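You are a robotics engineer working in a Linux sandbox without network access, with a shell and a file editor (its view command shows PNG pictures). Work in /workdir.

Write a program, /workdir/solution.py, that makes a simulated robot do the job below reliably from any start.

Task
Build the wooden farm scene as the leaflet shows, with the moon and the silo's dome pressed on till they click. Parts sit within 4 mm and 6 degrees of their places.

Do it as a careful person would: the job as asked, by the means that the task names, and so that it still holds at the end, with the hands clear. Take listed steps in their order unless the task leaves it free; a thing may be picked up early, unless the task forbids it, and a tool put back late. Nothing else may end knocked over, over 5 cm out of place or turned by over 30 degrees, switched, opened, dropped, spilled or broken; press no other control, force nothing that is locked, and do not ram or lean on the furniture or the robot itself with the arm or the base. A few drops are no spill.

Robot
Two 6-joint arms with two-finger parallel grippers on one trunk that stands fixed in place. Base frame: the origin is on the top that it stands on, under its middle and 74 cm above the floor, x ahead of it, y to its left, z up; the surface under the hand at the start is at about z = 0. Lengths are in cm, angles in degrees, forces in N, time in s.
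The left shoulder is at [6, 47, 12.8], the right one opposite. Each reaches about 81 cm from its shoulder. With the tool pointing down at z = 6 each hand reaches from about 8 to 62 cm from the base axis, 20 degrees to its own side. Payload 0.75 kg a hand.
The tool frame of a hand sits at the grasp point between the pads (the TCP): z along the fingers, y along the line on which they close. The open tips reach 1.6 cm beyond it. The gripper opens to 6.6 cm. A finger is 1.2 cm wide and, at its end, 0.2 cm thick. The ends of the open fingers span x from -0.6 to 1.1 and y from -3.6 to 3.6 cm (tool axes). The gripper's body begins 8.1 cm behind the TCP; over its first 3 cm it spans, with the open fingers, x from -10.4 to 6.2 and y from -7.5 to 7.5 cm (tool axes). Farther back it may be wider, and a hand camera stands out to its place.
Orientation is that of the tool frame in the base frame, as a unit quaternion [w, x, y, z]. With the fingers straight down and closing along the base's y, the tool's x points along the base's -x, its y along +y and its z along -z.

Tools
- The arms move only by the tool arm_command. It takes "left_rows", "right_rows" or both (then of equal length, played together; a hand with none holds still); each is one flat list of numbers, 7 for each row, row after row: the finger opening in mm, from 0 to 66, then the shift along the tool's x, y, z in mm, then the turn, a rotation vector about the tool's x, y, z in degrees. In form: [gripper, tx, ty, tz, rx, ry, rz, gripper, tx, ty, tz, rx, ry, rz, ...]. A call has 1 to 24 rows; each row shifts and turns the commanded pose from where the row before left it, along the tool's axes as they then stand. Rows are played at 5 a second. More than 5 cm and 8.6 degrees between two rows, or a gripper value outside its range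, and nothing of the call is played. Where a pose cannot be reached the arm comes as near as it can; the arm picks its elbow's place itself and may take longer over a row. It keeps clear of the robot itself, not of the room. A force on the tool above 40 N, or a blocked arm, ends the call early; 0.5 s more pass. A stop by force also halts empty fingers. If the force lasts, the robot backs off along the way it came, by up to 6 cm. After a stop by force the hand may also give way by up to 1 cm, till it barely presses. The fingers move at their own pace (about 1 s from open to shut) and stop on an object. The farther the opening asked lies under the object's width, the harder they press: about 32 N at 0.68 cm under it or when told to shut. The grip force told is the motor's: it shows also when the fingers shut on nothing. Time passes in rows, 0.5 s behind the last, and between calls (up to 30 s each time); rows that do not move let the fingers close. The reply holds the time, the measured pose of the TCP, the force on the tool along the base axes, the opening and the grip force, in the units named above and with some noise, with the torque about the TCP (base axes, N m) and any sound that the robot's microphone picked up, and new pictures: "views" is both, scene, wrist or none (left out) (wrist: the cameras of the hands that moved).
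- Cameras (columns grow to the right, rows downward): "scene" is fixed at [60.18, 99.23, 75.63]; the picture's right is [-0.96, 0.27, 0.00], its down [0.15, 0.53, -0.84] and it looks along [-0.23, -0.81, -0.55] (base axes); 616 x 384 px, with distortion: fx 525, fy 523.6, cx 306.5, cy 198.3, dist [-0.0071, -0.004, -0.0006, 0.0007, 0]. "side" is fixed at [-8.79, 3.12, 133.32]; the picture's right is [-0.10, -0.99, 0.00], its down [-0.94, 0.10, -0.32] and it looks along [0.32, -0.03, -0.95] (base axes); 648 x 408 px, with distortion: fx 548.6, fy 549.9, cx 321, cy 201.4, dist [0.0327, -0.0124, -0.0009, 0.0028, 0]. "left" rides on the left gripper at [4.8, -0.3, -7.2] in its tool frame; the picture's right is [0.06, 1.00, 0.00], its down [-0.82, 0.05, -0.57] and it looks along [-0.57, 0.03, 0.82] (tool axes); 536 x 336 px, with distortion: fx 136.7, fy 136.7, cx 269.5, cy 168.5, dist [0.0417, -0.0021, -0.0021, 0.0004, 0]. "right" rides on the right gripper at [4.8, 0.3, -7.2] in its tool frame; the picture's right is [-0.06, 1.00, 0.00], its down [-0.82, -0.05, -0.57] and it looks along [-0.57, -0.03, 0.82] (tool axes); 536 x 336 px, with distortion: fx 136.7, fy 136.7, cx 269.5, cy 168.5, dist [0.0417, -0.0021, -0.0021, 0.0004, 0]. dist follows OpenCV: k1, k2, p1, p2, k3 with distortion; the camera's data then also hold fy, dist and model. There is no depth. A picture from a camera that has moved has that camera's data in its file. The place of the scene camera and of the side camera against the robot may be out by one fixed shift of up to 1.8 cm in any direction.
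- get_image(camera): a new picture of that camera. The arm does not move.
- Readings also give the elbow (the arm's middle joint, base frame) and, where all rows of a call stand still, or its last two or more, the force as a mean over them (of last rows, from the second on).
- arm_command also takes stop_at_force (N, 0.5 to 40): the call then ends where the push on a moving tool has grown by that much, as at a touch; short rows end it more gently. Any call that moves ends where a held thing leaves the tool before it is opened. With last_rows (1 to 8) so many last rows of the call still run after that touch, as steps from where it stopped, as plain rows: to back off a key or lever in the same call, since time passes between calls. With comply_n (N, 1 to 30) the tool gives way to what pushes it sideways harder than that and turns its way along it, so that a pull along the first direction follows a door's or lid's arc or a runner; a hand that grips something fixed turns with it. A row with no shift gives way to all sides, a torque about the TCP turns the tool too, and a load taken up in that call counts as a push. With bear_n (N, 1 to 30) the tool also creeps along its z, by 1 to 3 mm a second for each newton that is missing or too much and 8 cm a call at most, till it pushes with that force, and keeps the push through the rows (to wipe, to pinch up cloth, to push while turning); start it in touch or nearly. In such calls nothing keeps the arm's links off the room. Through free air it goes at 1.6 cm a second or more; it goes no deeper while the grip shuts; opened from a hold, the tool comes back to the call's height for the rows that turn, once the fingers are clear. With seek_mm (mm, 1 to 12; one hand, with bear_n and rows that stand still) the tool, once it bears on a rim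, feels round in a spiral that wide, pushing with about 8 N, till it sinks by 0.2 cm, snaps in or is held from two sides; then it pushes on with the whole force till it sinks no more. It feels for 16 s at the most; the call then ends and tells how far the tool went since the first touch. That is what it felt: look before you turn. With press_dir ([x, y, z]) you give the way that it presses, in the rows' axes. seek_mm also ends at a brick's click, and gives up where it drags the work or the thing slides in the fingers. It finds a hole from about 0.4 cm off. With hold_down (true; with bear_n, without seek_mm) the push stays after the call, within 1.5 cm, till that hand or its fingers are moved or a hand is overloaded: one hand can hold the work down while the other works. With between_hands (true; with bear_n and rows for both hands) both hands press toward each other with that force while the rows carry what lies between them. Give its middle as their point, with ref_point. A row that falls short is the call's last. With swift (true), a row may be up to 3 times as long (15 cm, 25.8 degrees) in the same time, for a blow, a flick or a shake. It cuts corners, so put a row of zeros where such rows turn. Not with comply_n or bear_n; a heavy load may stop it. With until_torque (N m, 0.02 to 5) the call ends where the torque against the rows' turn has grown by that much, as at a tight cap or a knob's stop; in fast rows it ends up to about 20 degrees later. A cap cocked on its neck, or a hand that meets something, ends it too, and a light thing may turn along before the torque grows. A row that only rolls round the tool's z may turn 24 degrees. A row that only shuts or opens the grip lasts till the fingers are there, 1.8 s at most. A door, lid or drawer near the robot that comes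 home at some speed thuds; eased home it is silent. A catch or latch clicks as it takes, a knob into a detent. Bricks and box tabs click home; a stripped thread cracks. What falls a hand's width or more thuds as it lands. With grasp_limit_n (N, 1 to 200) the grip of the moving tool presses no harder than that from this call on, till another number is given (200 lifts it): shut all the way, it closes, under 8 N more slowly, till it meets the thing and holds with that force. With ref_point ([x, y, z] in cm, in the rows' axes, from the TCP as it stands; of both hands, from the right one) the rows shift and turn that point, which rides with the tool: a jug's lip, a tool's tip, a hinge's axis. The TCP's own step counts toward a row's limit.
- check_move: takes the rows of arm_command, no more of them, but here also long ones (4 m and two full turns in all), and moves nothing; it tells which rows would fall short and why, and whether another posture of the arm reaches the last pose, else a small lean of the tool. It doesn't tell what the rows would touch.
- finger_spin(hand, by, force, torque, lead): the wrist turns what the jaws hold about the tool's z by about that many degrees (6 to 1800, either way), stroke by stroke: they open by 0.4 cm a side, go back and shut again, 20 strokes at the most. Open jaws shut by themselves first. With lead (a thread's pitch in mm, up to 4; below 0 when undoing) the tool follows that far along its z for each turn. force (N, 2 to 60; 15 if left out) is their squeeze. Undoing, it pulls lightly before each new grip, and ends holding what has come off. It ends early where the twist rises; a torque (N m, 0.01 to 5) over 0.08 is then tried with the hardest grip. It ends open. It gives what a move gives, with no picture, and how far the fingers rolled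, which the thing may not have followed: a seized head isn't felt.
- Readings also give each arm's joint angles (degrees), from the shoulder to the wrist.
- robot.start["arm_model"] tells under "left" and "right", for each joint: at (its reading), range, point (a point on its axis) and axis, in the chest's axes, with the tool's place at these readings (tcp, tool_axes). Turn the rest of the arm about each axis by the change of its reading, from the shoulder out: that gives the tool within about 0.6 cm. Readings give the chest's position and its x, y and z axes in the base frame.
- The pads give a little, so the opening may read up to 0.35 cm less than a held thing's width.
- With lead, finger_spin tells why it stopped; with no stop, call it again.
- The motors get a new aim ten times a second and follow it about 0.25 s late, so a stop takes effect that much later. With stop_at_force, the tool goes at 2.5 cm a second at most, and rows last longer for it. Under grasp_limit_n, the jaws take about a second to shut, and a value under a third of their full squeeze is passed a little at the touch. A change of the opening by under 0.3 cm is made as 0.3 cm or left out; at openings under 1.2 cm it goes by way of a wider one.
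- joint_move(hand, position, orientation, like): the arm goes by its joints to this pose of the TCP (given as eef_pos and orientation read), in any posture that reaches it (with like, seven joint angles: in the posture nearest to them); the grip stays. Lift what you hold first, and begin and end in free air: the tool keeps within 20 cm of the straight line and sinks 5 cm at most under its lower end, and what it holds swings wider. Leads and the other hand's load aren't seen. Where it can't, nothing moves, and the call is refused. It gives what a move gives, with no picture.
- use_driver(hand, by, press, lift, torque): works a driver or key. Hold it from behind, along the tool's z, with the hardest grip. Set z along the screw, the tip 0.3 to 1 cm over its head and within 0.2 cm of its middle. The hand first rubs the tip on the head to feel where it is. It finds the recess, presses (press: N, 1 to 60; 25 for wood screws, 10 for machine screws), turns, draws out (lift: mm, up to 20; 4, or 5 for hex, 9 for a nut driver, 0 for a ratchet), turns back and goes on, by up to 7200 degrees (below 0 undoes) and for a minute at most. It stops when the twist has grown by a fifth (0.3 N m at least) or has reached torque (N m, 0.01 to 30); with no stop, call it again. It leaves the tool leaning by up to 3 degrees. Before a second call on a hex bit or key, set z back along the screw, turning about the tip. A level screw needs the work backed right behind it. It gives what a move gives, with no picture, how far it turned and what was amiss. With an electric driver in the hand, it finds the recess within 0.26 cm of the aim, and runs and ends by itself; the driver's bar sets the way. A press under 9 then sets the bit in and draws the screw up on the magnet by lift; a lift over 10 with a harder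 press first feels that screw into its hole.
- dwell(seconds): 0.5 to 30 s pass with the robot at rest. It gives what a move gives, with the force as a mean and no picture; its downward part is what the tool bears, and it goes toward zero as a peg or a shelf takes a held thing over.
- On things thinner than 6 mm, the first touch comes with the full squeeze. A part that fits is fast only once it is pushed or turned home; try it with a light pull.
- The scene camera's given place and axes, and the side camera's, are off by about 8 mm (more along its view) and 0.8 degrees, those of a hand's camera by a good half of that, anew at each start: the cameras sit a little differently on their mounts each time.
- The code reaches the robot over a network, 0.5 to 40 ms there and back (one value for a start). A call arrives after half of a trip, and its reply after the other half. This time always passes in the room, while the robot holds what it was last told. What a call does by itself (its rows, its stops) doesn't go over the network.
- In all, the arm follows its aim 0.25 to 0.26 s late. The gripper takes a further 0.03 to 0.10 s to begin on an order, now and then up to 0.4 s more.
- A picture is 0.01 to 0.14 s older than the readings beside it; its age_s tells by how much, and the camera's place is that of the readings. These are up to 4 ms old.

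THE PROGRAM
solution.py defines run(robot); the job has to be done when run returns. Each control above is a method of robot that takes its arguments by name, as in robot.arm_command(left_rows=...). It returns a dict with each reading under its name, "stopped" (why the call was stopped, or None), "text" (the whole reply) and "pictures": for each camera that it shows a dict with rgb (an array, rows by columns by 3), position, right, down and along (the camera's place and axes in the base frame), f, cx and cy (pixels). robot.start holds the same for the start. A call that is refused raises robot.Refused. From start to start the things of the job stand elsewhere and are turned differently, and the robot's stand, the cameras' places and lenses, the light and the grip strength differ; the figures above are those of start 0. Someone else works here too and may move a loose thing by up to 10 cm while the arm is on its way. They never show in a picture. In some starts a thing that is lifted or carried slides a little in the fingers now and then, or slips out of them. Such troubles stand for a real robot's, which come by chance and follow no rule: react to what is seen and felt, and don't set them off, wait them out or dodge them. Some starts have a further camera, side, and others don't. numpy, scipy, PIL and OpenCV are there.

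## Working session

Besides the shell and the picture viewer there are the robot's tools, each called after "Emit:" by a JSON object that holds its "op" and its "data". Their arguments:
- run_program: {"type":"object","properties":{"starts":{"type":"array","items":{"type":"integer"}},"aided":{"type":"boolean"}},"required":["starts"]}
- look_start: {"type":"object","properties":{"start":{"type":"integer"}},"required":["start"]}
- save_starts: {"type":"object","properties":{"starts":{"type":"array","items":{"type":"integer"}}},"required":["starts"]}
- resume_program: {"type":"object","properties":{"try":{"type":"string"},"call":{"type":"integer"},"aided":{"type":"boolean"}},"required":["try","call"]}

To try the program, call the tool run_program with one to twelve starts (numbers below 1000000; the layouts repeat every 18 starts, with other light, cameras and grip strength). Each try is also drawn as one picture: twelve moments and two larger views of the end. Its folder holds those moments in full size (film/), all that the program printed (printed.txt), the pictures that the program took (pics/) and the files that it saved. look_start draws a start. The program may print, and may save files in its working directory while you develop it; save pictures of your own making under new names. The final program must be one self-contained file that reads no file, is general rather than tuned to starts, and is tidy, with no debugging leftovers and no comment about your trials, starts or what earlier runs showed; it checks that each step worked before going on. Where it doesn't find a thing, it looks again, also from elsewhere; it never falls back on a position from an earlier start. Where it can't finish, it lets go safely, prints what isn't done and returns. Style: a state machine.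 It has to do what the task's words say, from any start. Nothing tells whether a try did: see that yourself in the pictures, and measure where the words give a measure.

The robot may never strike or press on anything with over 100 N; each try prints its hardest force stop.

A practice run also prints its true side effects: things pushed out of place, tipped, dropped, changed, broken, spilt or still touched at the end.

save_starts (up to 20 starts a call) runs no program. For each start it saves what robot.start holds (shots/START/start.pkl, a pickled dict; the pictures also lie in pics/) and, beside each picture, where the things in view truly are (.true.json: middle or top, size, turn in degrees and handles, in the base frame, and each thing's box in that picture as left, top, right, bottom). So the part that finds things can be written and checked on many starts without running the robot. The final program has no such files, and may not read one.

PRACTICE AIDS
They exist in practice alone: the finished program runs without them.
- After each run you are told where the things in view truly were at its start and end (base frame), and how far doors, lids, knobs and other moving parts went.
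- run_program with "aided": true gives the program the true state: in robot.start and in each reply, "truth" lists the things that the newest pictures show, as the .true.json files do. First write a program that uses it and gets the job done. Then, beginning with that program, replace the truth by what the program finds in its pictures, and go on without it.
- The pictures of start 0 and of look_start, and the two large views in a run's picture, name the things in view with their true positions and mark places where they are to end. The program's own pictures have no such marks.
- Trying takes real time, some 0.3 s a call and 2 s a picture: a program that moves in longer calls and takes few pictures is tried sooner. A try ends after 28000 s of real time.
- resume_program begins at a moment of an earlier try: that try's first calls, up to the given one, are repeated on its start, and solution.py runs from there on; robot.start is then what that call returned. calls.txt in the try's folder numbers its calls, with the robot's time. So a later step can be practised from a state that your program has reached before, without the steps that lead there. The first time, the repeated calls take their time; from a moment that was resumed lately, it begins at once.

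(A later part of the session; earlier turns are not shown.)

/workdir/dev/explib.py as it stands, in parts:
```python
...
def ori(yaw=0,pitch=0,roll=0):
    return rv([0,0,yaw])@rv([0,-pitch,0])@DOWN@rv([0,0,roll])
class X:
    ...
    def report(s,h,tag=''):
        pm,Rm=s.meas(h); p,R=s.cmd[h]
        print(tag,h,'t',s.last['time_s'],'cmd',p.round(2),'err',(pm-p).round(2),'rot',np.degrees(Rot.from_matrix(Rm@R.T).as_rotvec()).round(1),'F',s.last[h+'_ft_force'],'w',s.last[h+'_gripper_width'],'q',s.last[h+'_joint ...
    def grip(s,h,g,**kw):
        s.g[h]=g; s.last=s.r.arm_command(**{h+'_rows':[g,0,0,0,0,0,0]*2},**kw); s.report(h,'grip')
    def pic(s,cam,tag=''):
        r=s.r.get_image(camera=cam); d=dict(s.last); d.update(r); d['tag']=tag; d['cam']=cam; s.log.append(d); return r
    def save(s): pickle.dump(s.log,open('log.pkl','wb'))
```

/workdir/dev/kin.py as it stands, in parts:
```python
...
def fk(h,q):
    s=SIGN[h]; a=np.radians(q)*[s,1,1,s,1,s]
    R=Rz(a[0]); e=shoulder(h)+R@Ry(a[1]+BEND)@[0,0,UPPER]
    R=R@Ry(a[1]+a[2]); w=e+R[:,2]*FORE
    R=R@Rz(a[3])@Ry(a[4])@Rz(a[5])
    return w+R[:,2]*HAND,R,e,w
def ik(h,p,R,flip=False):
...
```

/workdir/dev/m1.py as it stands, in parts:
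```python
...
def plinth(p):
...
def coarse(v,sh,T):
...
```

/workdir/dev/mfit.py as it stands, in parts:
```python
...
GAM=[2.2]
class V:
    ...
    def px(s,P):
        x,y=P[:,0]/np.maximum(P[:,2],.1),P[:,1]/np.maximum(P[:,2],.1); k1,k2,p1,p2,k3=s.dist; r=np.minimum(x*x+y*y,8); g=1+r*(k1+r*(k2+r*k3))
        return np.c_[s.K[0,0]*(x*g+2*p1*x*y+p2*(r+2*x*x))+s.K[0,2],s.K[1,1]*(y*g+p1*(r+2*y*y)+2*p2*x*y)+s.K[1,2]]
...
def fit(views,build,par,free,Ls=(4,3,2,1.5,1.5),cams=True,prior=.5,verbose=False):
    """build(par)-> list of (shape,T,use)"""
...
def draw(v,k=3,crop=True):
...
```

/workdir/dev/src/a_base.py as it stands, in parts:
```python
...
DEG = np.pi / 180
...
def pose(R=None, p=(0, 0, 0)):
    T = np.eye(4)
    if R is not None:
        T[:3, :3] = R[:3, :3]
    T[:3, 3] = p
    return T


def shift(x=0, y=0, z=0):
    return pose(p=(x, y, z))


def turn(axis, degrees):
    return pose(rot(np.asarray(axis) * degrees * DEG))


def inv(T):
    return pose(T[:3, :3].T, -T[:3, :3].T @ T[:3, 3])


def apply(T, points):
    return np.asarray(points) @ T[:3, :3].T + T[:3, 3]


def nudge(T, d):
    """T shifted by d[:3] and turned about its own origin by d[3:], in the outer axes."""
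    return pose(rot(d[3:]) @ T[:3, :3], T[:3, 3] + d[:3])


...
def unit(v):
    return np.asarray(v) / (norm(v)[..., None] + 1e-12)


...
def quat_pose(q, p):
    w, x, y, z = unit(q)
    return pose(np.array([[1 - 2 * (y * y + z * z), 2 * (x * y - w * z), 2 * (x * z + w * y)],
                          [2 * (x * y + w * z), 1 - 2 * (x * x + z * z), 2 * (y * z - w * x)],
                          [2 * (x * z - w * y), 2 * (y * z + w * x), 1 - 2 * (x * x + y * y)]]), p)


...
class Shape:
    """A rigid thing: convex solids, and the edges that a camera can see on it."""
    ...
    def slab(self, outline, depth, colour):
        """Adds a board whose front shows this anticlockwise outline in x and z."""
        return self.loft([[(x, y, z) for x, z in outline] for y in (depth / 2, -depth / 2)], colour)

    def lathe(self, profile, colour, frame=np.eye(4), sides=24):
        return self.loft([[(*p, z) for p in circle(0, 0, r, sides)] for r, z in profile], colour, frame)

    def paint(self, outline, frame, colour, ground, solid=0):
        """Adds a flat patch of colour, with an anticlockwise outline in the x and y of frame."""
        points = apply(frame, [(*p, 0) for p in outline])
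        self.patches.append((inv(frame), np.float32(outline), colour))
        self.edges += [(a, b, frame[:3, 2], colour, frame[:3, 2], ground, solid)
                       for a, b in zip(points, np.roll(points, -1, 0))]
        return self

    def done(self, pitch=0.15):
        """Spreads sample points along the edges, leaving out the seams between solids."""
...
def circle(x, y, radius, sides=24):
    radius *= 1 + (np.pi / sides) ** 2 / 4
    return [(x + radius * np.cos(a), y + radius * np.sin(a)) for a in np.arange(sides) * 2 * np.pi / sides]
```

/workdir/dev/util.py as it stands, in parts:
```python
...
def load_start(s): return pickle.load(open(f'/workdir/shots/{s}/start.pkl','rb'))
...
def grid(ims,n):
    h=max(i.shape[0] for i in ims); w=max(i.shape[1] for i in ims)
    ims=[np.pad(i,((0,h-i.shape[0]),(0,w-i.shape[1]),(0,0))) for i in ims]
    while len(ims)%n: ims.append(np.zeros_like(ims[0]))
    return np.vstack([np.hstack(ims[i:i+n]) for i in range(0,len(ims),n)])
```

```bash
cd /workdir/dev; python3 -c "
from util import *; from kin import *; from explib import *
np.set_printoptions(suppress=True,linewidth=200)
L=pickle.load(open('/workdir/runs/005_start0/log.pkl','rb')); h='left'
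for l in L:
    if l['tag']=='step2': continue
    print(l['tag'],*((l[h+'_eef_pos']-l['cmd'][0])*100).round().astype(int),'|',*((np.delete(l[h+'_joint angles'],2)-ik(h,*l['cmd']))*10).round().astype(int),'|',*(l[h+'_ft_force'] if l['tag'] in('still','dwell') else ''))
"
```

```text
jm 9 5 -176 | 0 21 -2 -4 5 6 |
still 9 5 -178 | 0 20 -1 -3 4 6 | 8.4 -13.1 1.2
still 9 5 -178 | 0 20 -1 -3 4 6 | 7.8 -12.6 1.2
still 9 5 -178 | 0 20 -1 -3 4 6 | 9.0 -12.9 0.7
still 9 5 -178 | 0 20 -1 -3 4 6 | 9.1 -12.6 1.1
still 9 5 -178 | 0 20 -1 -3 4 6 | 8.7 -12.8 1.5
still 9 5 -178 | 0 20 -1 -3 4 6 | 8.3 -13.7 0.9
step0 6 9 -119 | 0 13 0 -3 2 4 |
step0 7 7 -111 | 0 13 0 -3 3 4 |
step0 10 2 -98 | 0 12 -2 -4 4 5 |
step0 3 10 -103 | 0 12 -1 -4 3 5 |
step0 5 11 -101 | 0 12 0 -4 4 5 |
step0 1 15 -102 | 0 11 1 -3 5 5 |
step0 5 12 -97 | 0 11 0 -3 3 5 |
step0 1 16 -93 | 0 10 0 -3 4 5 |
step0 3 12 -82 | 0 10 -1 -3 4 5 |
step0 0 15 -87 | 0 9 1 -4 3 5 |
step0 -2 17 -90 | 0 9 2 -4 3 4 |
step0 -1 14 -79 | 0 8 1 -4 3 5 |
step1 4 7 -104 | 0 11 -1 -3 4 4 |
step1 2 12 -106 | 0 11 1 -3 3 4 |
step1 6 11 -101 | 0 10 0 -4 4 5 |
step1 3 11 -96 | 0 10 0 -4 3 4 |
step1 2 16 -95 | 0 10 1 -4 4 5 |
step1 -1 17 -96 | 0 9 1 -3 5 5 |
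step1 0 14 -84 | 0 9 -1 -3 5 3 |
step1 3 13 -77 | 0 8 -1 -3 5 4 |
step1 2 16 -78 | 0 8 0 -3 3 4 |
step1 0 17 -75 | 0 7 0 -4 5 5 |
step1 -4 21 -80 | 0 8 2 -4 4 4 |
step1 -2 17 -68 | 0 7 1 -3 4 4 |
rep -7 23 -101 | 0 9 3 -3 3 1 |
rep -4 19 -96 | 0 9 2 -3 3 0 |
rep -6 21 -100 | 0 9 3 -3 3 0 |
rep -7 23 -99 | 0 9 3 -3 4 1 |
rep -6 22 -97 | 0 9 3 -3 3 0 |
rep -8 29 -95 | 0 7 4 -2 3 0 |
rep -10 28 -87 | 0 6 5 -2 2 0 |
rep -10 31 -87 | 0 6 5 -2 3 0 |
fast -9 31 -91 | 0 6 6 -2 3 0 |
fast -12 32 -88 | 0 6 6 -2 2 0 |
fast -10 32 -90 | 0 5 7 -2 1 0 |
fast -13 33 -87 | 0 5 7 -2 2 0 |
fast -11 33 -84 | 0 5 7 -2 1 0 |
fast -10 30 -71 | 0 5 5 -3 3 1 |
fast -4 32 -73 | -1 5 5 -2 2 -2 |
fast -5 35 -74 | -1 5 5 -2 3 -1 |
far -4 37 -27 | -1 -2 7 -3 1 0 |
far -16 37 -29 | 0 -2 7 -1 3 -1 |
far -20 41 -34 | 0 -4 11 -1 -1 -3 |
far -2 43 -39 | -1 -3 10 -4 -2 2 |
dwell -2 43 -39 | -1 -3 10 -4 -2 2 | 0.8 -0.7 4.8
dwell -2 43 -39 | -1 -3 10 -4 -2 2 | -0.3 -1.8 4.5
dwell -2 43 -39 | -1 -3 10 -4 -2 2 | 0.4 -1.4 4.5
dwell -2 43 -39 | -1 -3 10 -4 -2 2 | 1.0 -1.1 3.8
jm 11 12 -30 | -1 5 -2 -4 4 4 |
jm 6 16 -38 | 0 5 -1 -4 4 3 |
jm 5 16 -35 | 0 5 -1 -4 4 4 |
jm 3 13 -36 | 0 5 -1 -4 4 4 |
```

```bash
cd /workdir/dev
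cat > e5.py <<'EOF'
OFF={'left':np.array([1.27,0.94,-0.19,-4.83,1.32,-4.39]),'right':np.array([-1.15,-0.26,-0.58,3.23,1.85,-1.7])}
def run(robot):
    x=X(robot)
    def go(h,p,R):
        q=ik(h,p,R); pp,RR,_,_=fk(h,q-OFF[h]); x.go(h,pp,RR,hold=1)
    try:
        go('left',[22,20,28],ori(-60,30))
        go('right',[30,-8,10],ori(25))
        go('left',[26,1,18],ori(-65,62))
        for a in (25,70,115,-65): go('right',[30,-8,10],ori(25)); go('right',[30,-8,10],ori(a)); x.pic('left','hand')
        x.pic('right','own')
        x.grip('right',6); x.pic('left','hand'); x.pic('right','own'); x.grip('right',66)
        go('left',[24,5,27],ori(-65,55))
        for a in (25,115): go('right',[30,-8,10],ori(a)); x.pic('left','hand')
    finally: x.save()
EOF
python3 -c "
from explib import *; from kin import *
print(ik('left',[26,1,18],ori(-65,62)),ik('left',[24,5,27],ori(-65,55)))"
sed -i "s/\[26,1,18\]/[25.5,2.2,17]/" e5.py
cat explib.py kin.py e5.py > ../solution.py; sed -i 's/^        print(tag,h/        if s.last["stopped"]: print(tag,h/' ../solution.py
```

```text
[  67.3153501     1.45699506  119.16445074 -141.82483461    3.30855774
  142.95871814] [ 67.80575973 -11.68534371 111.17644384  -5.31744494  25.63745658
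   6.40669773]
```

Emit:
{"op": "run_program", "data": {"starts": [0], "aided": true}}

```text
start 0: the program ran to its end; ended at 34 s after 25 calls; force stops 0; side effects: none; picture: runs/006_start0/film.png
truly, at the start (base frame, cm): farm plinth middle [30.0, -2.0, 2.5], turned -90.0 degrees; night sky panel middle [46.6, 25.0, 8.4], turned -90.0 degrees; wide hill middle [39.5, 25.0, 5.3], turned -90.0 degrees; dark green hill middle [33.0, 31.5, 3.7], turned -90.0 degrees; ploughed hill middle [33.0, 18.5, 3.4], turned -90.0 degrees; picket fence middle [26.5, 31.0, 2.6], turned -90.0 degrees; picket fence middle [26.5, 20.0, 2.6], turned -90.0 degrees; wooden cow middle [20.0, 25.4, 3.0], turned -90.0 degrees; tall fir middle [46.6, -12.7, 5.0], turned 48.0 degrees; short fir middle [42.6, -41.9, 4.0], turned 111.0 degrees; short fir middle [33.8, -35.8, 4.0], turned 10.0 degrees; autumn tree middle [52.7, -31.8, 1.1], turned 115.0 degrees; wooden barn middle [44.3, -1.8, 2.8], turned -126.0 degrees; barn roof middle [28.0, -22.0, 2.1], turned -90.0 degrees; wooden house middle [41.1, -24.8, 3.0], turned -169.0 degrees; house roof middle [22.0, -30.6, 2.1], turned -144.0 degrees
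truly, at the end (base frame, cm): farm plinth middle [30.0, -2.0, 2.5], turned -90.0 degrees; night sky panel middle [46.6, 25.0, 8.4], turned -90.0 degrees; wide hill middle [39.5, 25.0, 5.3], turned -90.0 degrees; dark green hill middle [33.0, 31.5, 3.7], turned -90.0 degrees; ploughed hill middle [33.0, 18.5, 3.4], turned -90.0 degrees; picket fence middle [26.5, 31.0, 2.6], turned -90.0 degrees; picket fence middle [26.5, 20.0, 2.6], turned -90.0 degrees; wooden cow middle [20.0, 25.4, 3.0], turned -90.0 degrees; tall fir middle [46.6, -12.7, 5.0], turned 48.0 degrees; short fir middle [42.6, -41.9, 4.0], turned 111.0 degrees; short fir middle [33.8, -35.8, 4.0], turned 10.0 degrees; autumn tree middle [52.7, -31.8, 1.1], turned 115.0 degrees; wooden barn middle [44.3, -1.8, 2.8], turned -126.0 degrees; barn roof middle [28.0, -22.0, 2.1], turned -90.0 degrees; wooden house middle [41.1, -24.8, 3.0], turned -169.0 degrees; house roof middle [22.0, -30.6, 2.1], turned -144.0 degrees
```

```bash
cd /workdir/dev; cat > g1.py <<'EOF'
from mfit import *; from kin import *
exec(open('e5.py').read())
MO={'left':[0.4,-0.06,0.53,-0.01,-0.18,0.18],'right':[-0.32,0.38,0.29,-0.17,-0.53,-0.18]}
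BA={'left':[0.07,-0.21,-0.06,0.16,-0.06,-0.11],'right':[0.13,-0.21,0.08,0.23,0.59,0.11]}
sc=np.array([1,1,1,DEG,DEG,DEG])
L=pickle.load(open('/workdir/runs/006_start0/log.pkl','rb'))
def tool(l,h):
    E=quat_pose(l[h+'_orientation'],l[h+'_eef_pos']); p,R,_,_=fk(h,ik(h,E[:3,3],E[:3,:3])+OFF[h]+([0,-.15,-.35,0,0,0] if h=='left' else [0,0,-.08,0,0,0])); return nudge(np.eye(4),BA[h]*sc)@pose(R,p),E
def view(l):
    h=l['cam']; v=V(l['pictures'][h]); T,E=tool(l,h); v.T=T@nudge(inv(E)@v.T0,MO[h]*sc); return v
if __name__=='__main__':
  ims=[]
  for k,ax,off,S,W,Z in [(0,0,3.3,40,6,12),(3,1,.3,40,8.5,12),(5,0,0,22,11.5,22),(6,1,0,22,10,22)]:
    l=[l for l in L if l['tag']=='hand'][k]; v=view(l); T=tool(l,'right')[0]
    print(apply(inv(T),v.T[:3,3]).round(1))
    A,B=np.meshgrid(np.arange(-W,W,1/S),np.arange(-Z,2.5,1/S)); P=np.zeros((A.size,3)); P[:,ax]=A.ravel(); P[:,1-ax]=off; P[:,2]=B.ravel()
    o=cv2.remap(v.rgb,v.px(apply(inv(v.T)@T,P)).reshape(*A.shape,2).astype('f4'),None,cv2.INTER_CUBIC); o=(255*(o/255)**.6).astype('u1')
    for a in range(-int(W),int(W)+1):
        for z in range(-Z,3): cv2.circle(o,(int((a+W)*S),int((z+Z)*S)),2 if a%5==0 and z%5==0 else 1,(255,0,0) if a==0 or z==0 else (0,160,255),-1)
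    ims.append(o)
  save('/tmp/a.png',grid(ims,2))
EOF
python3 g1.py
```

```text
[-0.4 21.5 -6.8]
[21.3  0.5 -7. ]
[  0.1  24.  -17.3]
[-24.    0.  -17.2]
```

View /tmp/a.png

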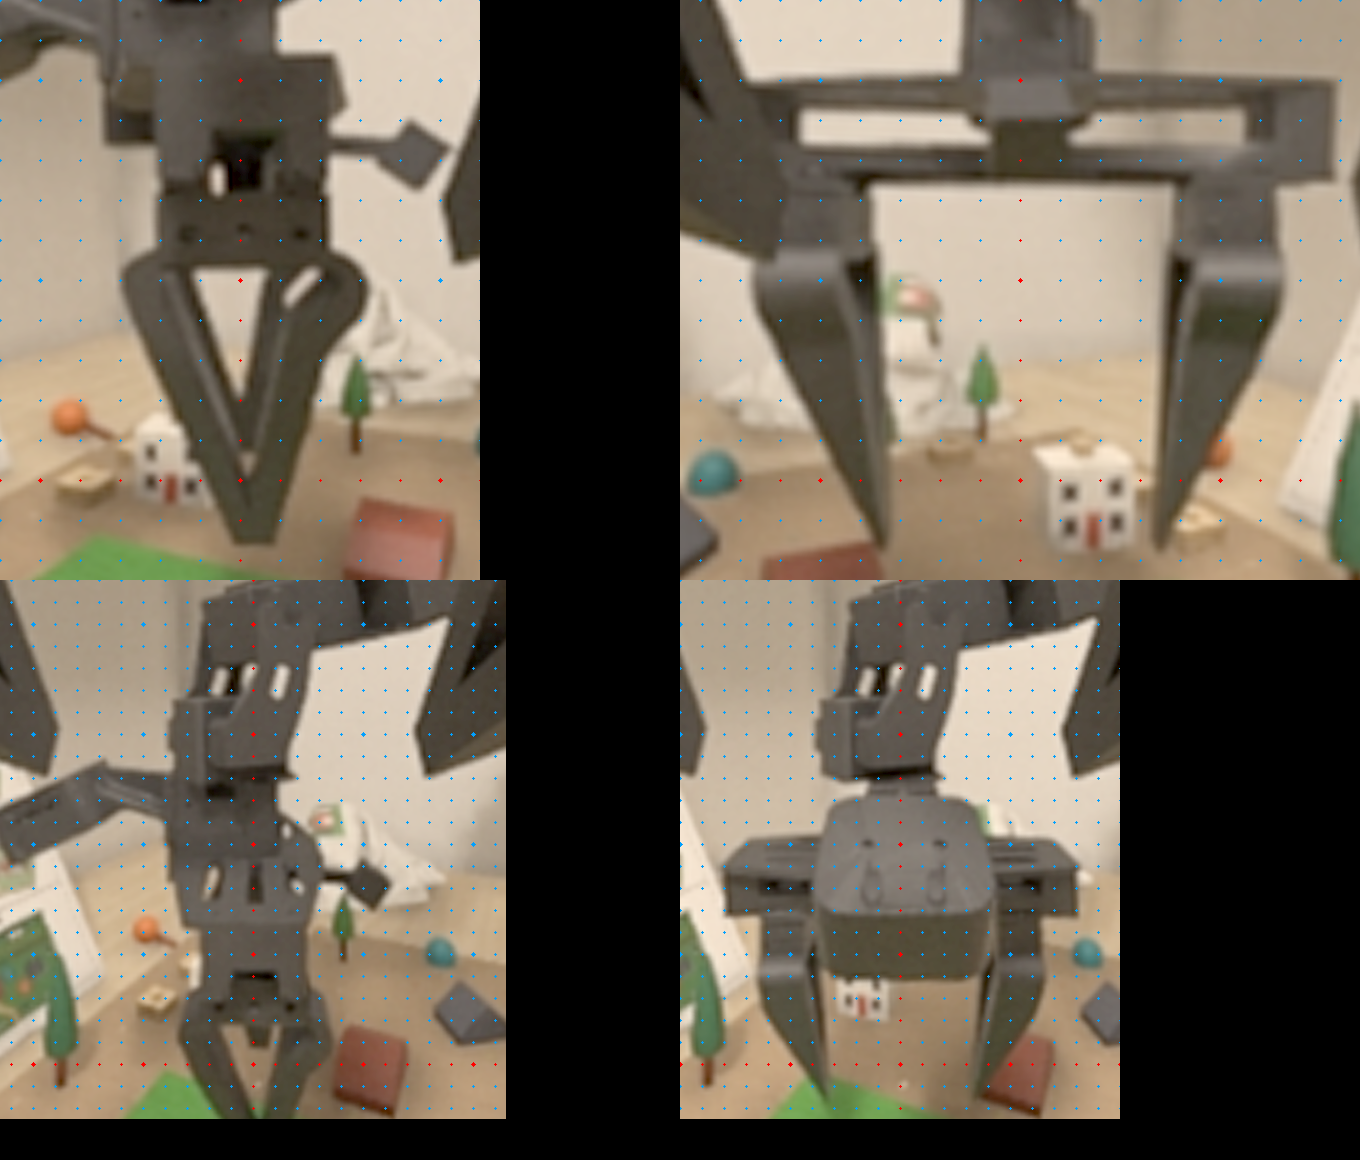

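```bash
cd /workdir/dev
cat > f1.py <<'EOF'
from g1 import *
L=pickle.load(open('/workdir/runs/003_start0/log.pkl','rb'))
ims=[]
for k,c,S,W,Z in [(13,(46.9,25),28,11,16),(12,(39.5,25),28,11,10),(11,(33,31.5),50,6,7),(10,(33,18.5),50,6,7),(9,(26.5,20),75,4,5),(8,(20,25),75,4,5)]:
    v=view(L[k]); A,B=np.meshgrid(np.arange(-W,W,1/S),np.arange(Z,0,-1/S)); P=np.c_[0*A.ravel()+c[0]-.3,c[1]-A.ravel(),B.ravel()+.6]
    o=cv2.remap(v.rgb,v.px(apply(inv(v.T),P)).reshape(*A.shape,2).astype('f4'),None,cv2.INTER_CUBIC); o=(255*(o/255)**.7).astype('u1')
    for a in range(-W,W+1):
        for z in range(Z+1): cv2.circle(o,(int((a+W)*S),int((Z-z)*S)),3 if a%5==0 and z%5==0 else 1,(255,0,0) if a==0 else (0,160,255),-1)
    ims.append(o)
save('/tmp/a.png',grid(ims,3))
EOF
python3 f1.py
```

```text
(no output)
```

View /tmp/a.png

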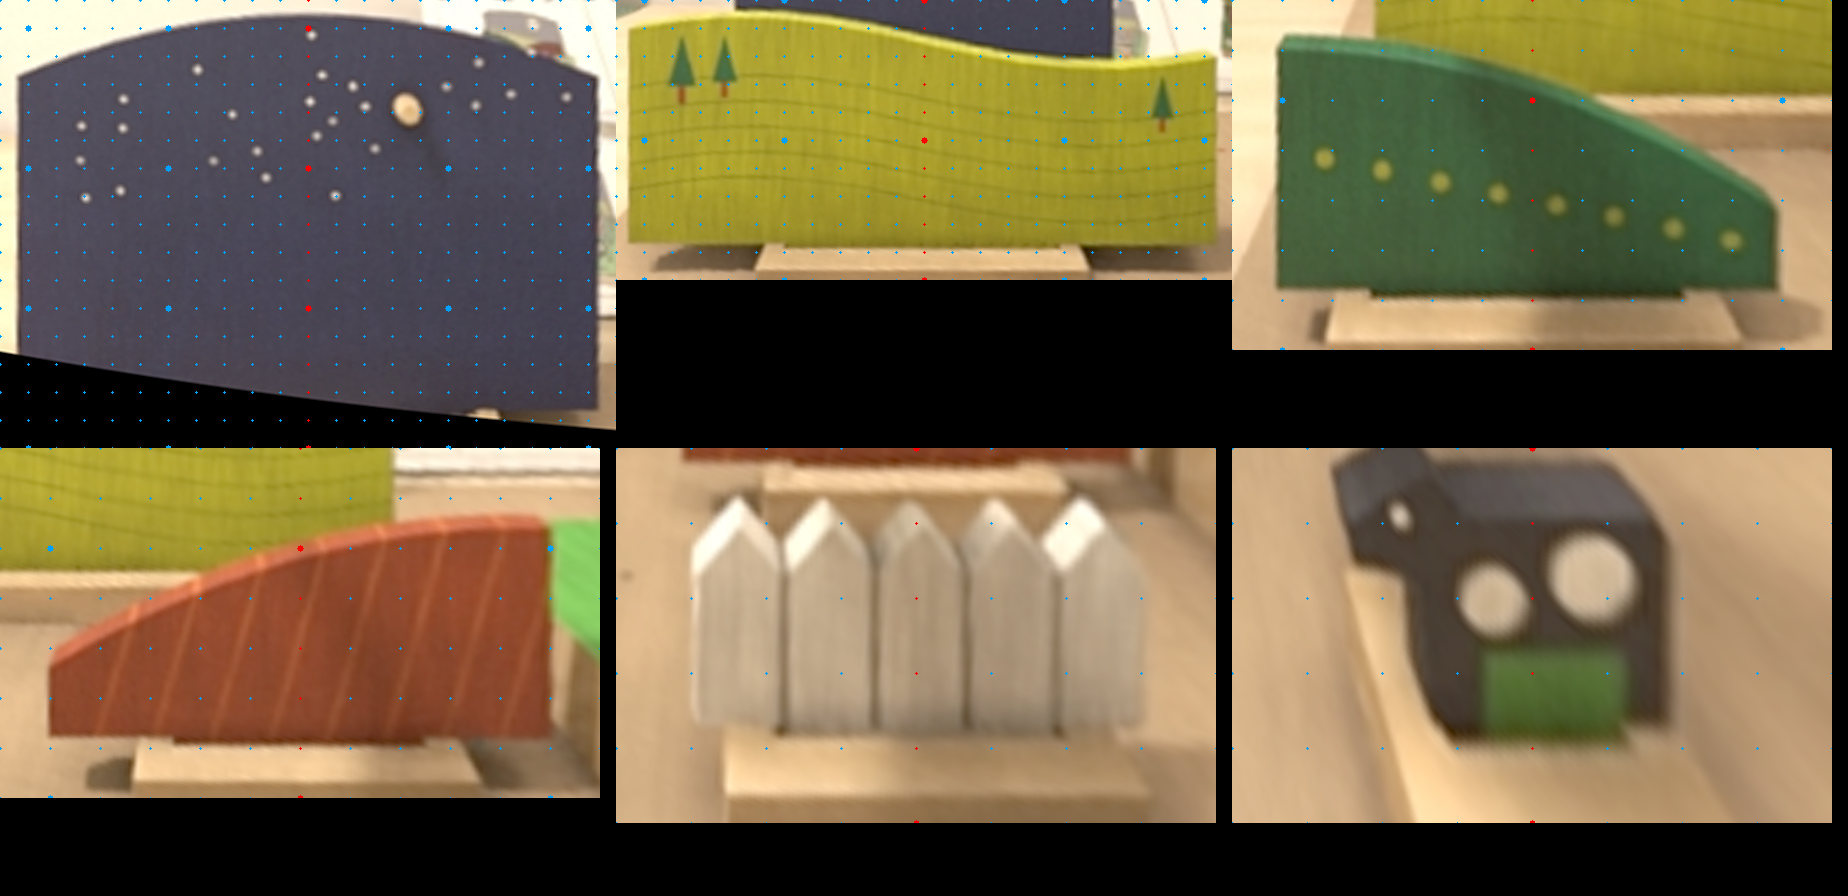

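```bash
cd /workdir/dev; cat > l1.py <<'EOF'
from m1 import *; from kin import *
from scipy.optimize import least_squares
GAM[0]=2.0
sh=plinth(pickle.load(open('plinth.pkl','rb'))); h='right'
L=pickle.load(open('/workdir/runs/003_start3/log.pkl','rb'))+[load_start(3)]
Tp=shift(35,3,3.2)@turn(EZ,-90); vs=[V(l['pictures'][h]) for l in L]
def cam(k,x):
    l=L[k]; E=quat_pose(l[h+'_orientation'],l[h+'_eef_pos']); p,R,_,_=fk(h,ik(h,E[:3,3],E[:3,:3],l[h+'_joint angles'][5]<0)+x[:6]); return pose(R,p)@nudge(inv(E)@vs[k].T0,x[6:])
ks=[0,2,3,6,len(L)-1]
for k in ks: coarse(vs[k],sh,Tp); print(fit([vs[k]],lambda p:[(sh,Tp,1)],{},[],Ls=(8,6,4,3,2,1.5))[1])
r=least_squares(lambda x:np.r_[np.concatenate([gap(vs[k].T,cam(k,x))/([.05]*3+[.002]*3) for k in ks]),x/([3]*6+[.3]*3+[.006]*3)],np.zeros(12)); print(r.x.round(2),r.cost)
for k,v in enumerate(vs): v.T=cam(k,r.x)
pickle.dump([v.T for v in vs],open('cams3.pkl','wb'))
ims=[]
def rect(k,c,yaw,W,Z,S=55,off=0):
    v=vs[k]; c=np.array(c,float)
    if yaw is None: d=unit((c-v.T[:3,3])*[1,1,0]); e=np.cross(d,EZ)
    else: e=np.array([np.cos(yaw*DEG),np.sin(yaw*DEG),0]); n=np.cross(e,EZ); c=c+off*n*np.sign(n@(v.T[:3,3]-c))
    A,B=np.meshgrid(np.arange(-W,W,1/S),np.arange(Z,-1,-1/S)); P=c+A.reshape(-1,1)*e+B.reshape(-1,1)*EZ
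    o=cv2.remap(v.rgb,v.px(apply(inv(v.T),P)).reshape(*A.shape,2).astype('f4'),None,cv2.INTER_CUBIC); o=(255*(o/255)**.7).astype('u1')
    for a in range(-W,W+1):
        for z in range(Z+1): cv2.circle(o,(int((a+W)*S),int((Z-z)*S)),3 if a==0 and z==0 else 1,(255,0,0) if a==0 else (0,160,255),-1)
    return o
a=[rect(8,(50.5,-13.1,.6),None,2,9),rect(13,(54.3,-36.2,.6),None,2,9),rect(17,(34.7,-31,.6),None,2,9),rect(23,(29.4,-30.5,.6),None,2,9),rect(3,(31.6,-13.5,.6),-15,3,9,off=2),rect(19,(32.3,-36.8,.6),81,3,9,off=1.8),rect(17,(38.3,-20.6,.6),11,3,9,off=1.8)]
b=np.hstack([v.rgb[::-1,::-1][130:,110:-114] for v in vs[24:30]]); a=np.hstack(a)
save('/tmp/a.png',np.vstack([a,b[:,:a.shape[1]]]))
EOF
python3 l1.py
```

```text
0.942270461497265
0.8263398748196911
0.8326850468463487
0.8423856849477009
0.890775686733001
[-0.84 -0.24  0.14  2.14  0.25  0.29 -0.69  0.13  0.73 -0.01  0.   -0.  ] 13.92250987185627
```

View /tmp/a.png

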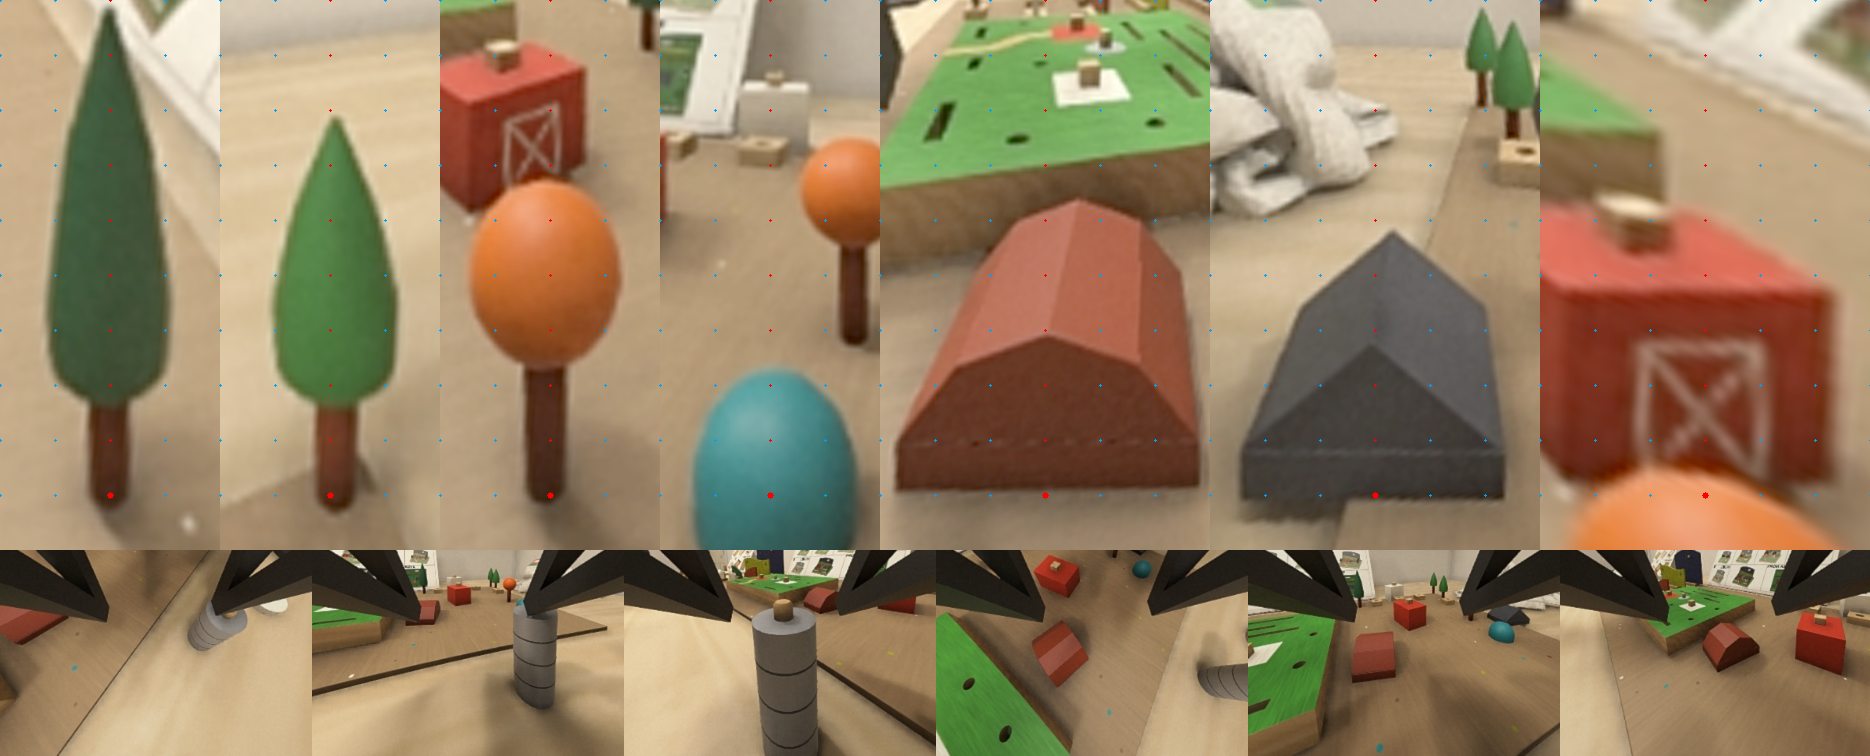

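```bash
cd /workdir/dev; cat > l2.py <<'EOF'
from m1 import *
GAM[0]=2.0
L=pickle.load(open('/workdir/runs/003_start3/log.pkl','rb'))+[load_start(3)]
vs=[V(l['pictures']['right']) for l in L]; C=pickle.load(open('cams3.pkl','rb'))
for v,T in zip(vs,C): v.T=T; v.mask&=vs[12].mask
ims=[]
def run(name,ks,at,f,par,Ls=(5,3,2,1.5,1.5)):
    P=dict(x=at[0],y=at[1],z=at[2],yaw=at[3],**par); V_=[vs[k] for k in ks]
    b=lambda p:[(f(p).done(),shift(p['x'],p['y'],p['z'])@turn(EZ,p['yaw']),1)]
    print(name); P,_=fit(V_,b,P,['x','y'],cams=False,Ls=(12,8,5,3),prior=2); P,_=fit(V_,b,P,list(P),cams=False,verbose=True,prior=.15,Ls=Ls)
    for v in V_[:3]: ims.append(draw(v,3)[:300,:230])
def fir(p,h):
    zs=[1.9,2.2,2.6,3.2]+list(np.linspace(3.2,h,7)[1:]); return Shape().lathe([(p['t']-.08,0),(p['t'],.08),(p['t'],2)],'a').lathe([(p[f'r{i}'],z) for i,z in enumerate(zs)],'b')
R=lambda a:{f'r{i}':r for i,r in enumerate(a)}
run('tall',[8,7,5,11],(50.5,-13.1,.6,0),lambda p:fir(p,8.8),dict(t=.4,**R([.7,.95,1.05,1.12,1.08,.98,.85,.67,.38,.05])))
run('short',[13,14,12],(54.3,-36.2,.6,0),lambda p:fir(p,6.8),dict(t=.4,**R([.7,1,1.1,1.12,1.05,.92,.75,.55,.3,.05])))
run('autumn',[17,16,15,18,19,20,22],(34.7,-31,.6,0),lambda p:Shape().lathe([(p['t']-.08,0),(p['t'],.08),(p['t'],3)],'a').lathe([(p['r']*np.sin(a),p['c']-p['rz']*np.cos(a)) for a in np.linspace(.1,3.1,14)],'b'),dict(t=.4,r=1.4,rz=1.4,c=4))
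run('dome',[23,22,21,20,18,15],(28.7,-31,.6,0),lambda p:Shape().lathe([(p['r0'],0)]+[(p['r']*np.cos(a),p['c']+p['rz']*np.sin(a)) for a in np.linspace(0,1.53,8)],'b'),dict(r0=1.4,r=1.4,rz=1.4,c=.9))
run('broof',[3,2,1,27,28,29],(31.6,-13.5,.6,-15),lambda p:Shape().slab([(-p['w'],0),(p['w'],0),(p['w'],p['e']),(p['a'],p['b']),(0,p['h']),(-p['a'],p['b']),(-p['w'],p['e'])],p['d'],'a'),dict(w=2.8,e=.9,a=1.7,b=2.3,h=2.9,d=4))
run('hroof',[19,20,18,22,23,16],(32.3,-36.8,.6,81),lambda p:Shape().slab([(-p['w'],0),(p['w'],0),(p['w'],p['e']),(0,p['h']),(-p['w'],p['e'])],p['d'],'a'),dict(w=2.4,e=.9,h=2.9,d=3.6))
bx=lambda p:Shape().box(p['w'],p['d'],0,p['h'],'a').box(p['pw'],p['pw'],p['h'],p['H'],'b')
run('house',[10,11,9],(53.6,-22.7,.6,105),bx,dict(w=4.2,d=3.2,h=4.1,pw=1,H=4.8))
run('barn',[17,4,20,27,28,29],(38.3,-20.6,.6,11),bx,dict(w=5,d=3.6,h=3.7,pw=1,H=4.4))
def rr(k,u,v): p=dict(vs[k].p); p.update(position=C[k][:3,3],right=C[k][:3,0],down=C[k][:3,1],along=C[k][:3,2]); return p,(535-110-u,335-130-v)
c=tri([rr(24,229,62),rr(26,783-624,52)]); print(c)
run('silo',[26,25,24,27],(c[0],c[1],0,0),lambda p:Shape().lathe([(p['r'],0),(p['r'],p['h'])],'a').lathe([(p['t'],p['h']),(p['t'],p['H']-.1),(p['t']-.1,p['H'])],'b'),dict(r=1.3,h=c[2]-.7,H=c[2],t=.4))
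save('/tmp/a.png',grid(ims,9))
EOF
python3 l2.py 2>&1 | sed 's/([0-9]*)//g'
cat > f2.py <<'EOF'
from g1 import *; from m1 import plinth
GAM[0]=2.0
L=pickle.load(open('/workdir/runs/003_start0/log.pkl','rb')); vs={k:view(L[k]) for k in range(19)}
for v in vs.values(): v.mask&=vs[1].mask
def board(p,n,W,tab,N=7):
    xs=np.linspace(-W/2,W/2,N); c=np.polyfit(xs,[p[f'{n}{i}'] for i in range(N)],N-1); x=np.linspace(W/2,-W/2,21)
    return Shape().slab([(-W/2,p['tab']),(W/2,p['tab'])]+list(zip(x,np.polyval(c,x))),p['th'],'a')
P=dict(tab=1.3,th=.6,px=3.5,pz=12.3,fn=3.3,fh=4.0)
for n,a in dict(s=[13.3,14.52,15.26,15.5,15.26,14.52,13.3],w=[8.9,9.4,9.25,8.6,7.85,7.6,8],g=[6.1,6,5.65,5.15,4.5,3.7,2.8],p=[2.6,3.5,4.25,4.85,5.25,5.45,5.5]).items(): P.update({f'{n}{i}':z for i,z in enumerate(a)})
cow=[(-1.5,1.3),(1.8,1.3),(1.8,3.6),(1.5,4),(-1.0,4),(-1.4,4.7),(-2.2,4.5),(-2.5,3.6),(-1.5,3.2)]
for i,(a,b) in enumerate(cow): P[f'cx{i}']=a; P[f'cz{i}']=b
at=dict(S=(46.9,25),W=(39.5,25),G=(33,31.5),P=(33,18.5),F=(26.5,31),E=(26.5,20),C=(20,25))
for n,a in at.items(): P[n+'x'],P[n+'y']=a; P[n+'yaw']=-90
P.update(s1x=-.5,s1z=2.95,s1r=.45,s2x=.8,s2z=3.25,s2r=.55,g0x=-.65,g1x=1.25,gz=2.3)
pl=plinth(pickle.load(open('plinth.pkl','rb'))); P.update(Lx=30.9,Ly=.2,Lyaw=-88)
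FR=shift(0,-.3,0)@turn(EX,90)
def b(p):
    fence=Shape().slab([(-3,p['tab']),(3,p['tab'])]+[(3-.6*i,p['fh'] if i%2 else p['fn']) for i in range(11)],p['th'],'a').done()
    S=dict(S=board(p,'s',21,12).lathe([(.4,0),(.4,.6),(.3,.7)],'b',shift(p['px'],0,p['pz'])@FR).done(),W=board(p,'w',21,9.6).done(),G=board(p,'g',10,6).done(),P=board(p,'p',10,4.8).done(),F=fence,E=fence,
      C=Shape().slab([(p[f'cx{i}'],p[f'cz{i}']) for i in range(len(cow))],p['th'],'a').paint(circle(p['s1x'],p['s1z'],p['s1r'],12),FR,'w','a').paint(circle(p['s2x'],p['s2z'],p['s2r'],12),FR,'w','a').paint([(p['g0x'],1.1),(p['g1x'],1.1),(p['g1x'],p['gz']),(p['g0x'],p['gz'])],FR,'g','a').done())
    return [(S[n],shift(p[n+'x'],p[n+'y'],.6)@turn(EZ,p[n+'yaw']),1) for n in S]+[(pl,shift(p['Lx'],p['Ly'],3.2)@turn(EZ,p['Lyaw']),1)]
VV=[vs[k] for k in range(3,19)]
P,_=fit(VV,b,P,[],Ls=(3,2))
P,_=fit(VV,b,P,[k for k in P if k[0]!='L'],Ls=(3,2,1.5,1.5),verbose=True,prior=.15)
save('/tmp/b.png',np.hstack([draw(vs[8],4,False)[560:1200,480:1300],draw(vs[18],4,False)[560:1200,660:1440]]))
EOF
python3 f2.py | sed 's/([0-9])//g'
```

```text
tall
n 269 med 0.161 inl 0.9
x=50.448 y=-13.169 z=0.717 yaw=-0.119 t=0.396 r0=0.622 r1=0.784 r2=1.079 r3=1.136 r4=1.069 r5=0.947 r6=0.837 r7=0.618 r8=0.370 r9=0.088
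short
n 209 med 0.204 inl 0.82
x=54.174 y=-36.232 z=0.801 yaw=0.045 t=0.387 r0=1.013 r1=0.863 r2=1.082 r3=1.132 r4=1.088 r5=0.956 r6=0.814 r7=0.574 r8=0.325 r9=0.053
autumn
n 447 med 0.29 inl 0.74
x=34.577 y=-31.027 z=0.694 yaw=0.111 t=0.391 r=1.388 rz=1.458 c=4.002
dome
n 302 med 0.212 inl 0.74
x=29.113 y=-30.537 z=0.693 yaw=-0.098 r0=1.448 r=1.451 rz=1.463 c=0.750
broof
n 822 med 0.243 inl 0.76
x=31.601 y=-13.502 z=0.681 yaw=-14.395 w=2.802 e=0.801 a=1.755 b=2.158 h=2.817 d=3.993
hroof
n 761 med 0.32 inl 0.75
x=32.139 y=-36.797 z=0.741 yaw=81.233 w=2.362 e=0.894 h=2.857 d=3.571
house
n 475 med 0.225 inl 0.74
x=53.566 y=-22.739 z=0.725 yaw=105.385 w=4.126 d=3.198 h=3.965 pw=0.942 H=4.738
barn
n 471 med 0.246 inl 0.78
x=38.357 y=-20.628 z=0.617 yaw=11.164 w=4.991 d=3.593 h=3.546 pw=0.971 H=4.332
[ 16.51914638 -20.98307094   6.5403802 ]
silo
n 393 med 0.414 inl 0.61
x=16.551 y=-21.130 z=-0.036 yaw=-0.252 r=1.300 h=5.990 H=6.686 t=0.400
n 15677 med 0.144 inl 0.89
tab=1.127 th=0.598 px=3.468(15) pz=12.260(15) fn=3.287(10) fh=3.974 s0=13.297(19) s1=14.536(13) s2=15.267(12) s3=15.512(11) s4=15.272(11) s5=14.530(12) s6=13.308(19) w0=8.856(20) w1=9.382(11) w2=9.189(10) w3=8.499 w4=7.824 w5=7.630 w6=8.045(19) g0=6.063(16) g1=5.957(11) g2=5.694(10) g3=5.254 g4=4.638 g5=3.840(11) g6=2.878(19) p0=2.698(22) p1=3.609(12) p2=4.343(10) p3=4.898 p4=5.270 p5=5.468 p6=5.498(11) cx0=-1.327(51) cz0=1.102(46) cx1=1.761(61) cz1=1.094(58) cx2=1.827(50) cz2=3.633(122) cx3=1.573(45) cz3=4.144(32) cx4=-0.967(45) cz4=4.141(29) cx5=-1.373(44) cz5=4.708(43) cx6=-2.152(65) cz6=4.429(83) cx7=-2.517(44) cz7=3.812(56) cx8=-1.536(58) cz8=3.193(71) Sx=46.803 Sy=25.138 Syaw=-89.661(50) Wx=39.264 Wy=25.062 Wyaw=-89.606(29) Gx=32.703 Gy=31.509 Gyaw=-89.683(71) Px=32.810 Py=18.487 Pyaw=-89.474(60) Fx=26.185 Fy=30.970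 Fyaw=-89.473(119) Ex=26.293 Ey=19.928 Eyaw=-89.585(72) Cx=19.754 Cy=24.934(42) Cyaw=-89.438(183) s1x=-0.598(45) s1z=3.059(29) s1r=0.390(15) s2x=0.704(47) s2z=3.353(30) s2r=0.505(17) g0x=-0.682(52) g1x=1.250(66) gz=2.341(30)
```

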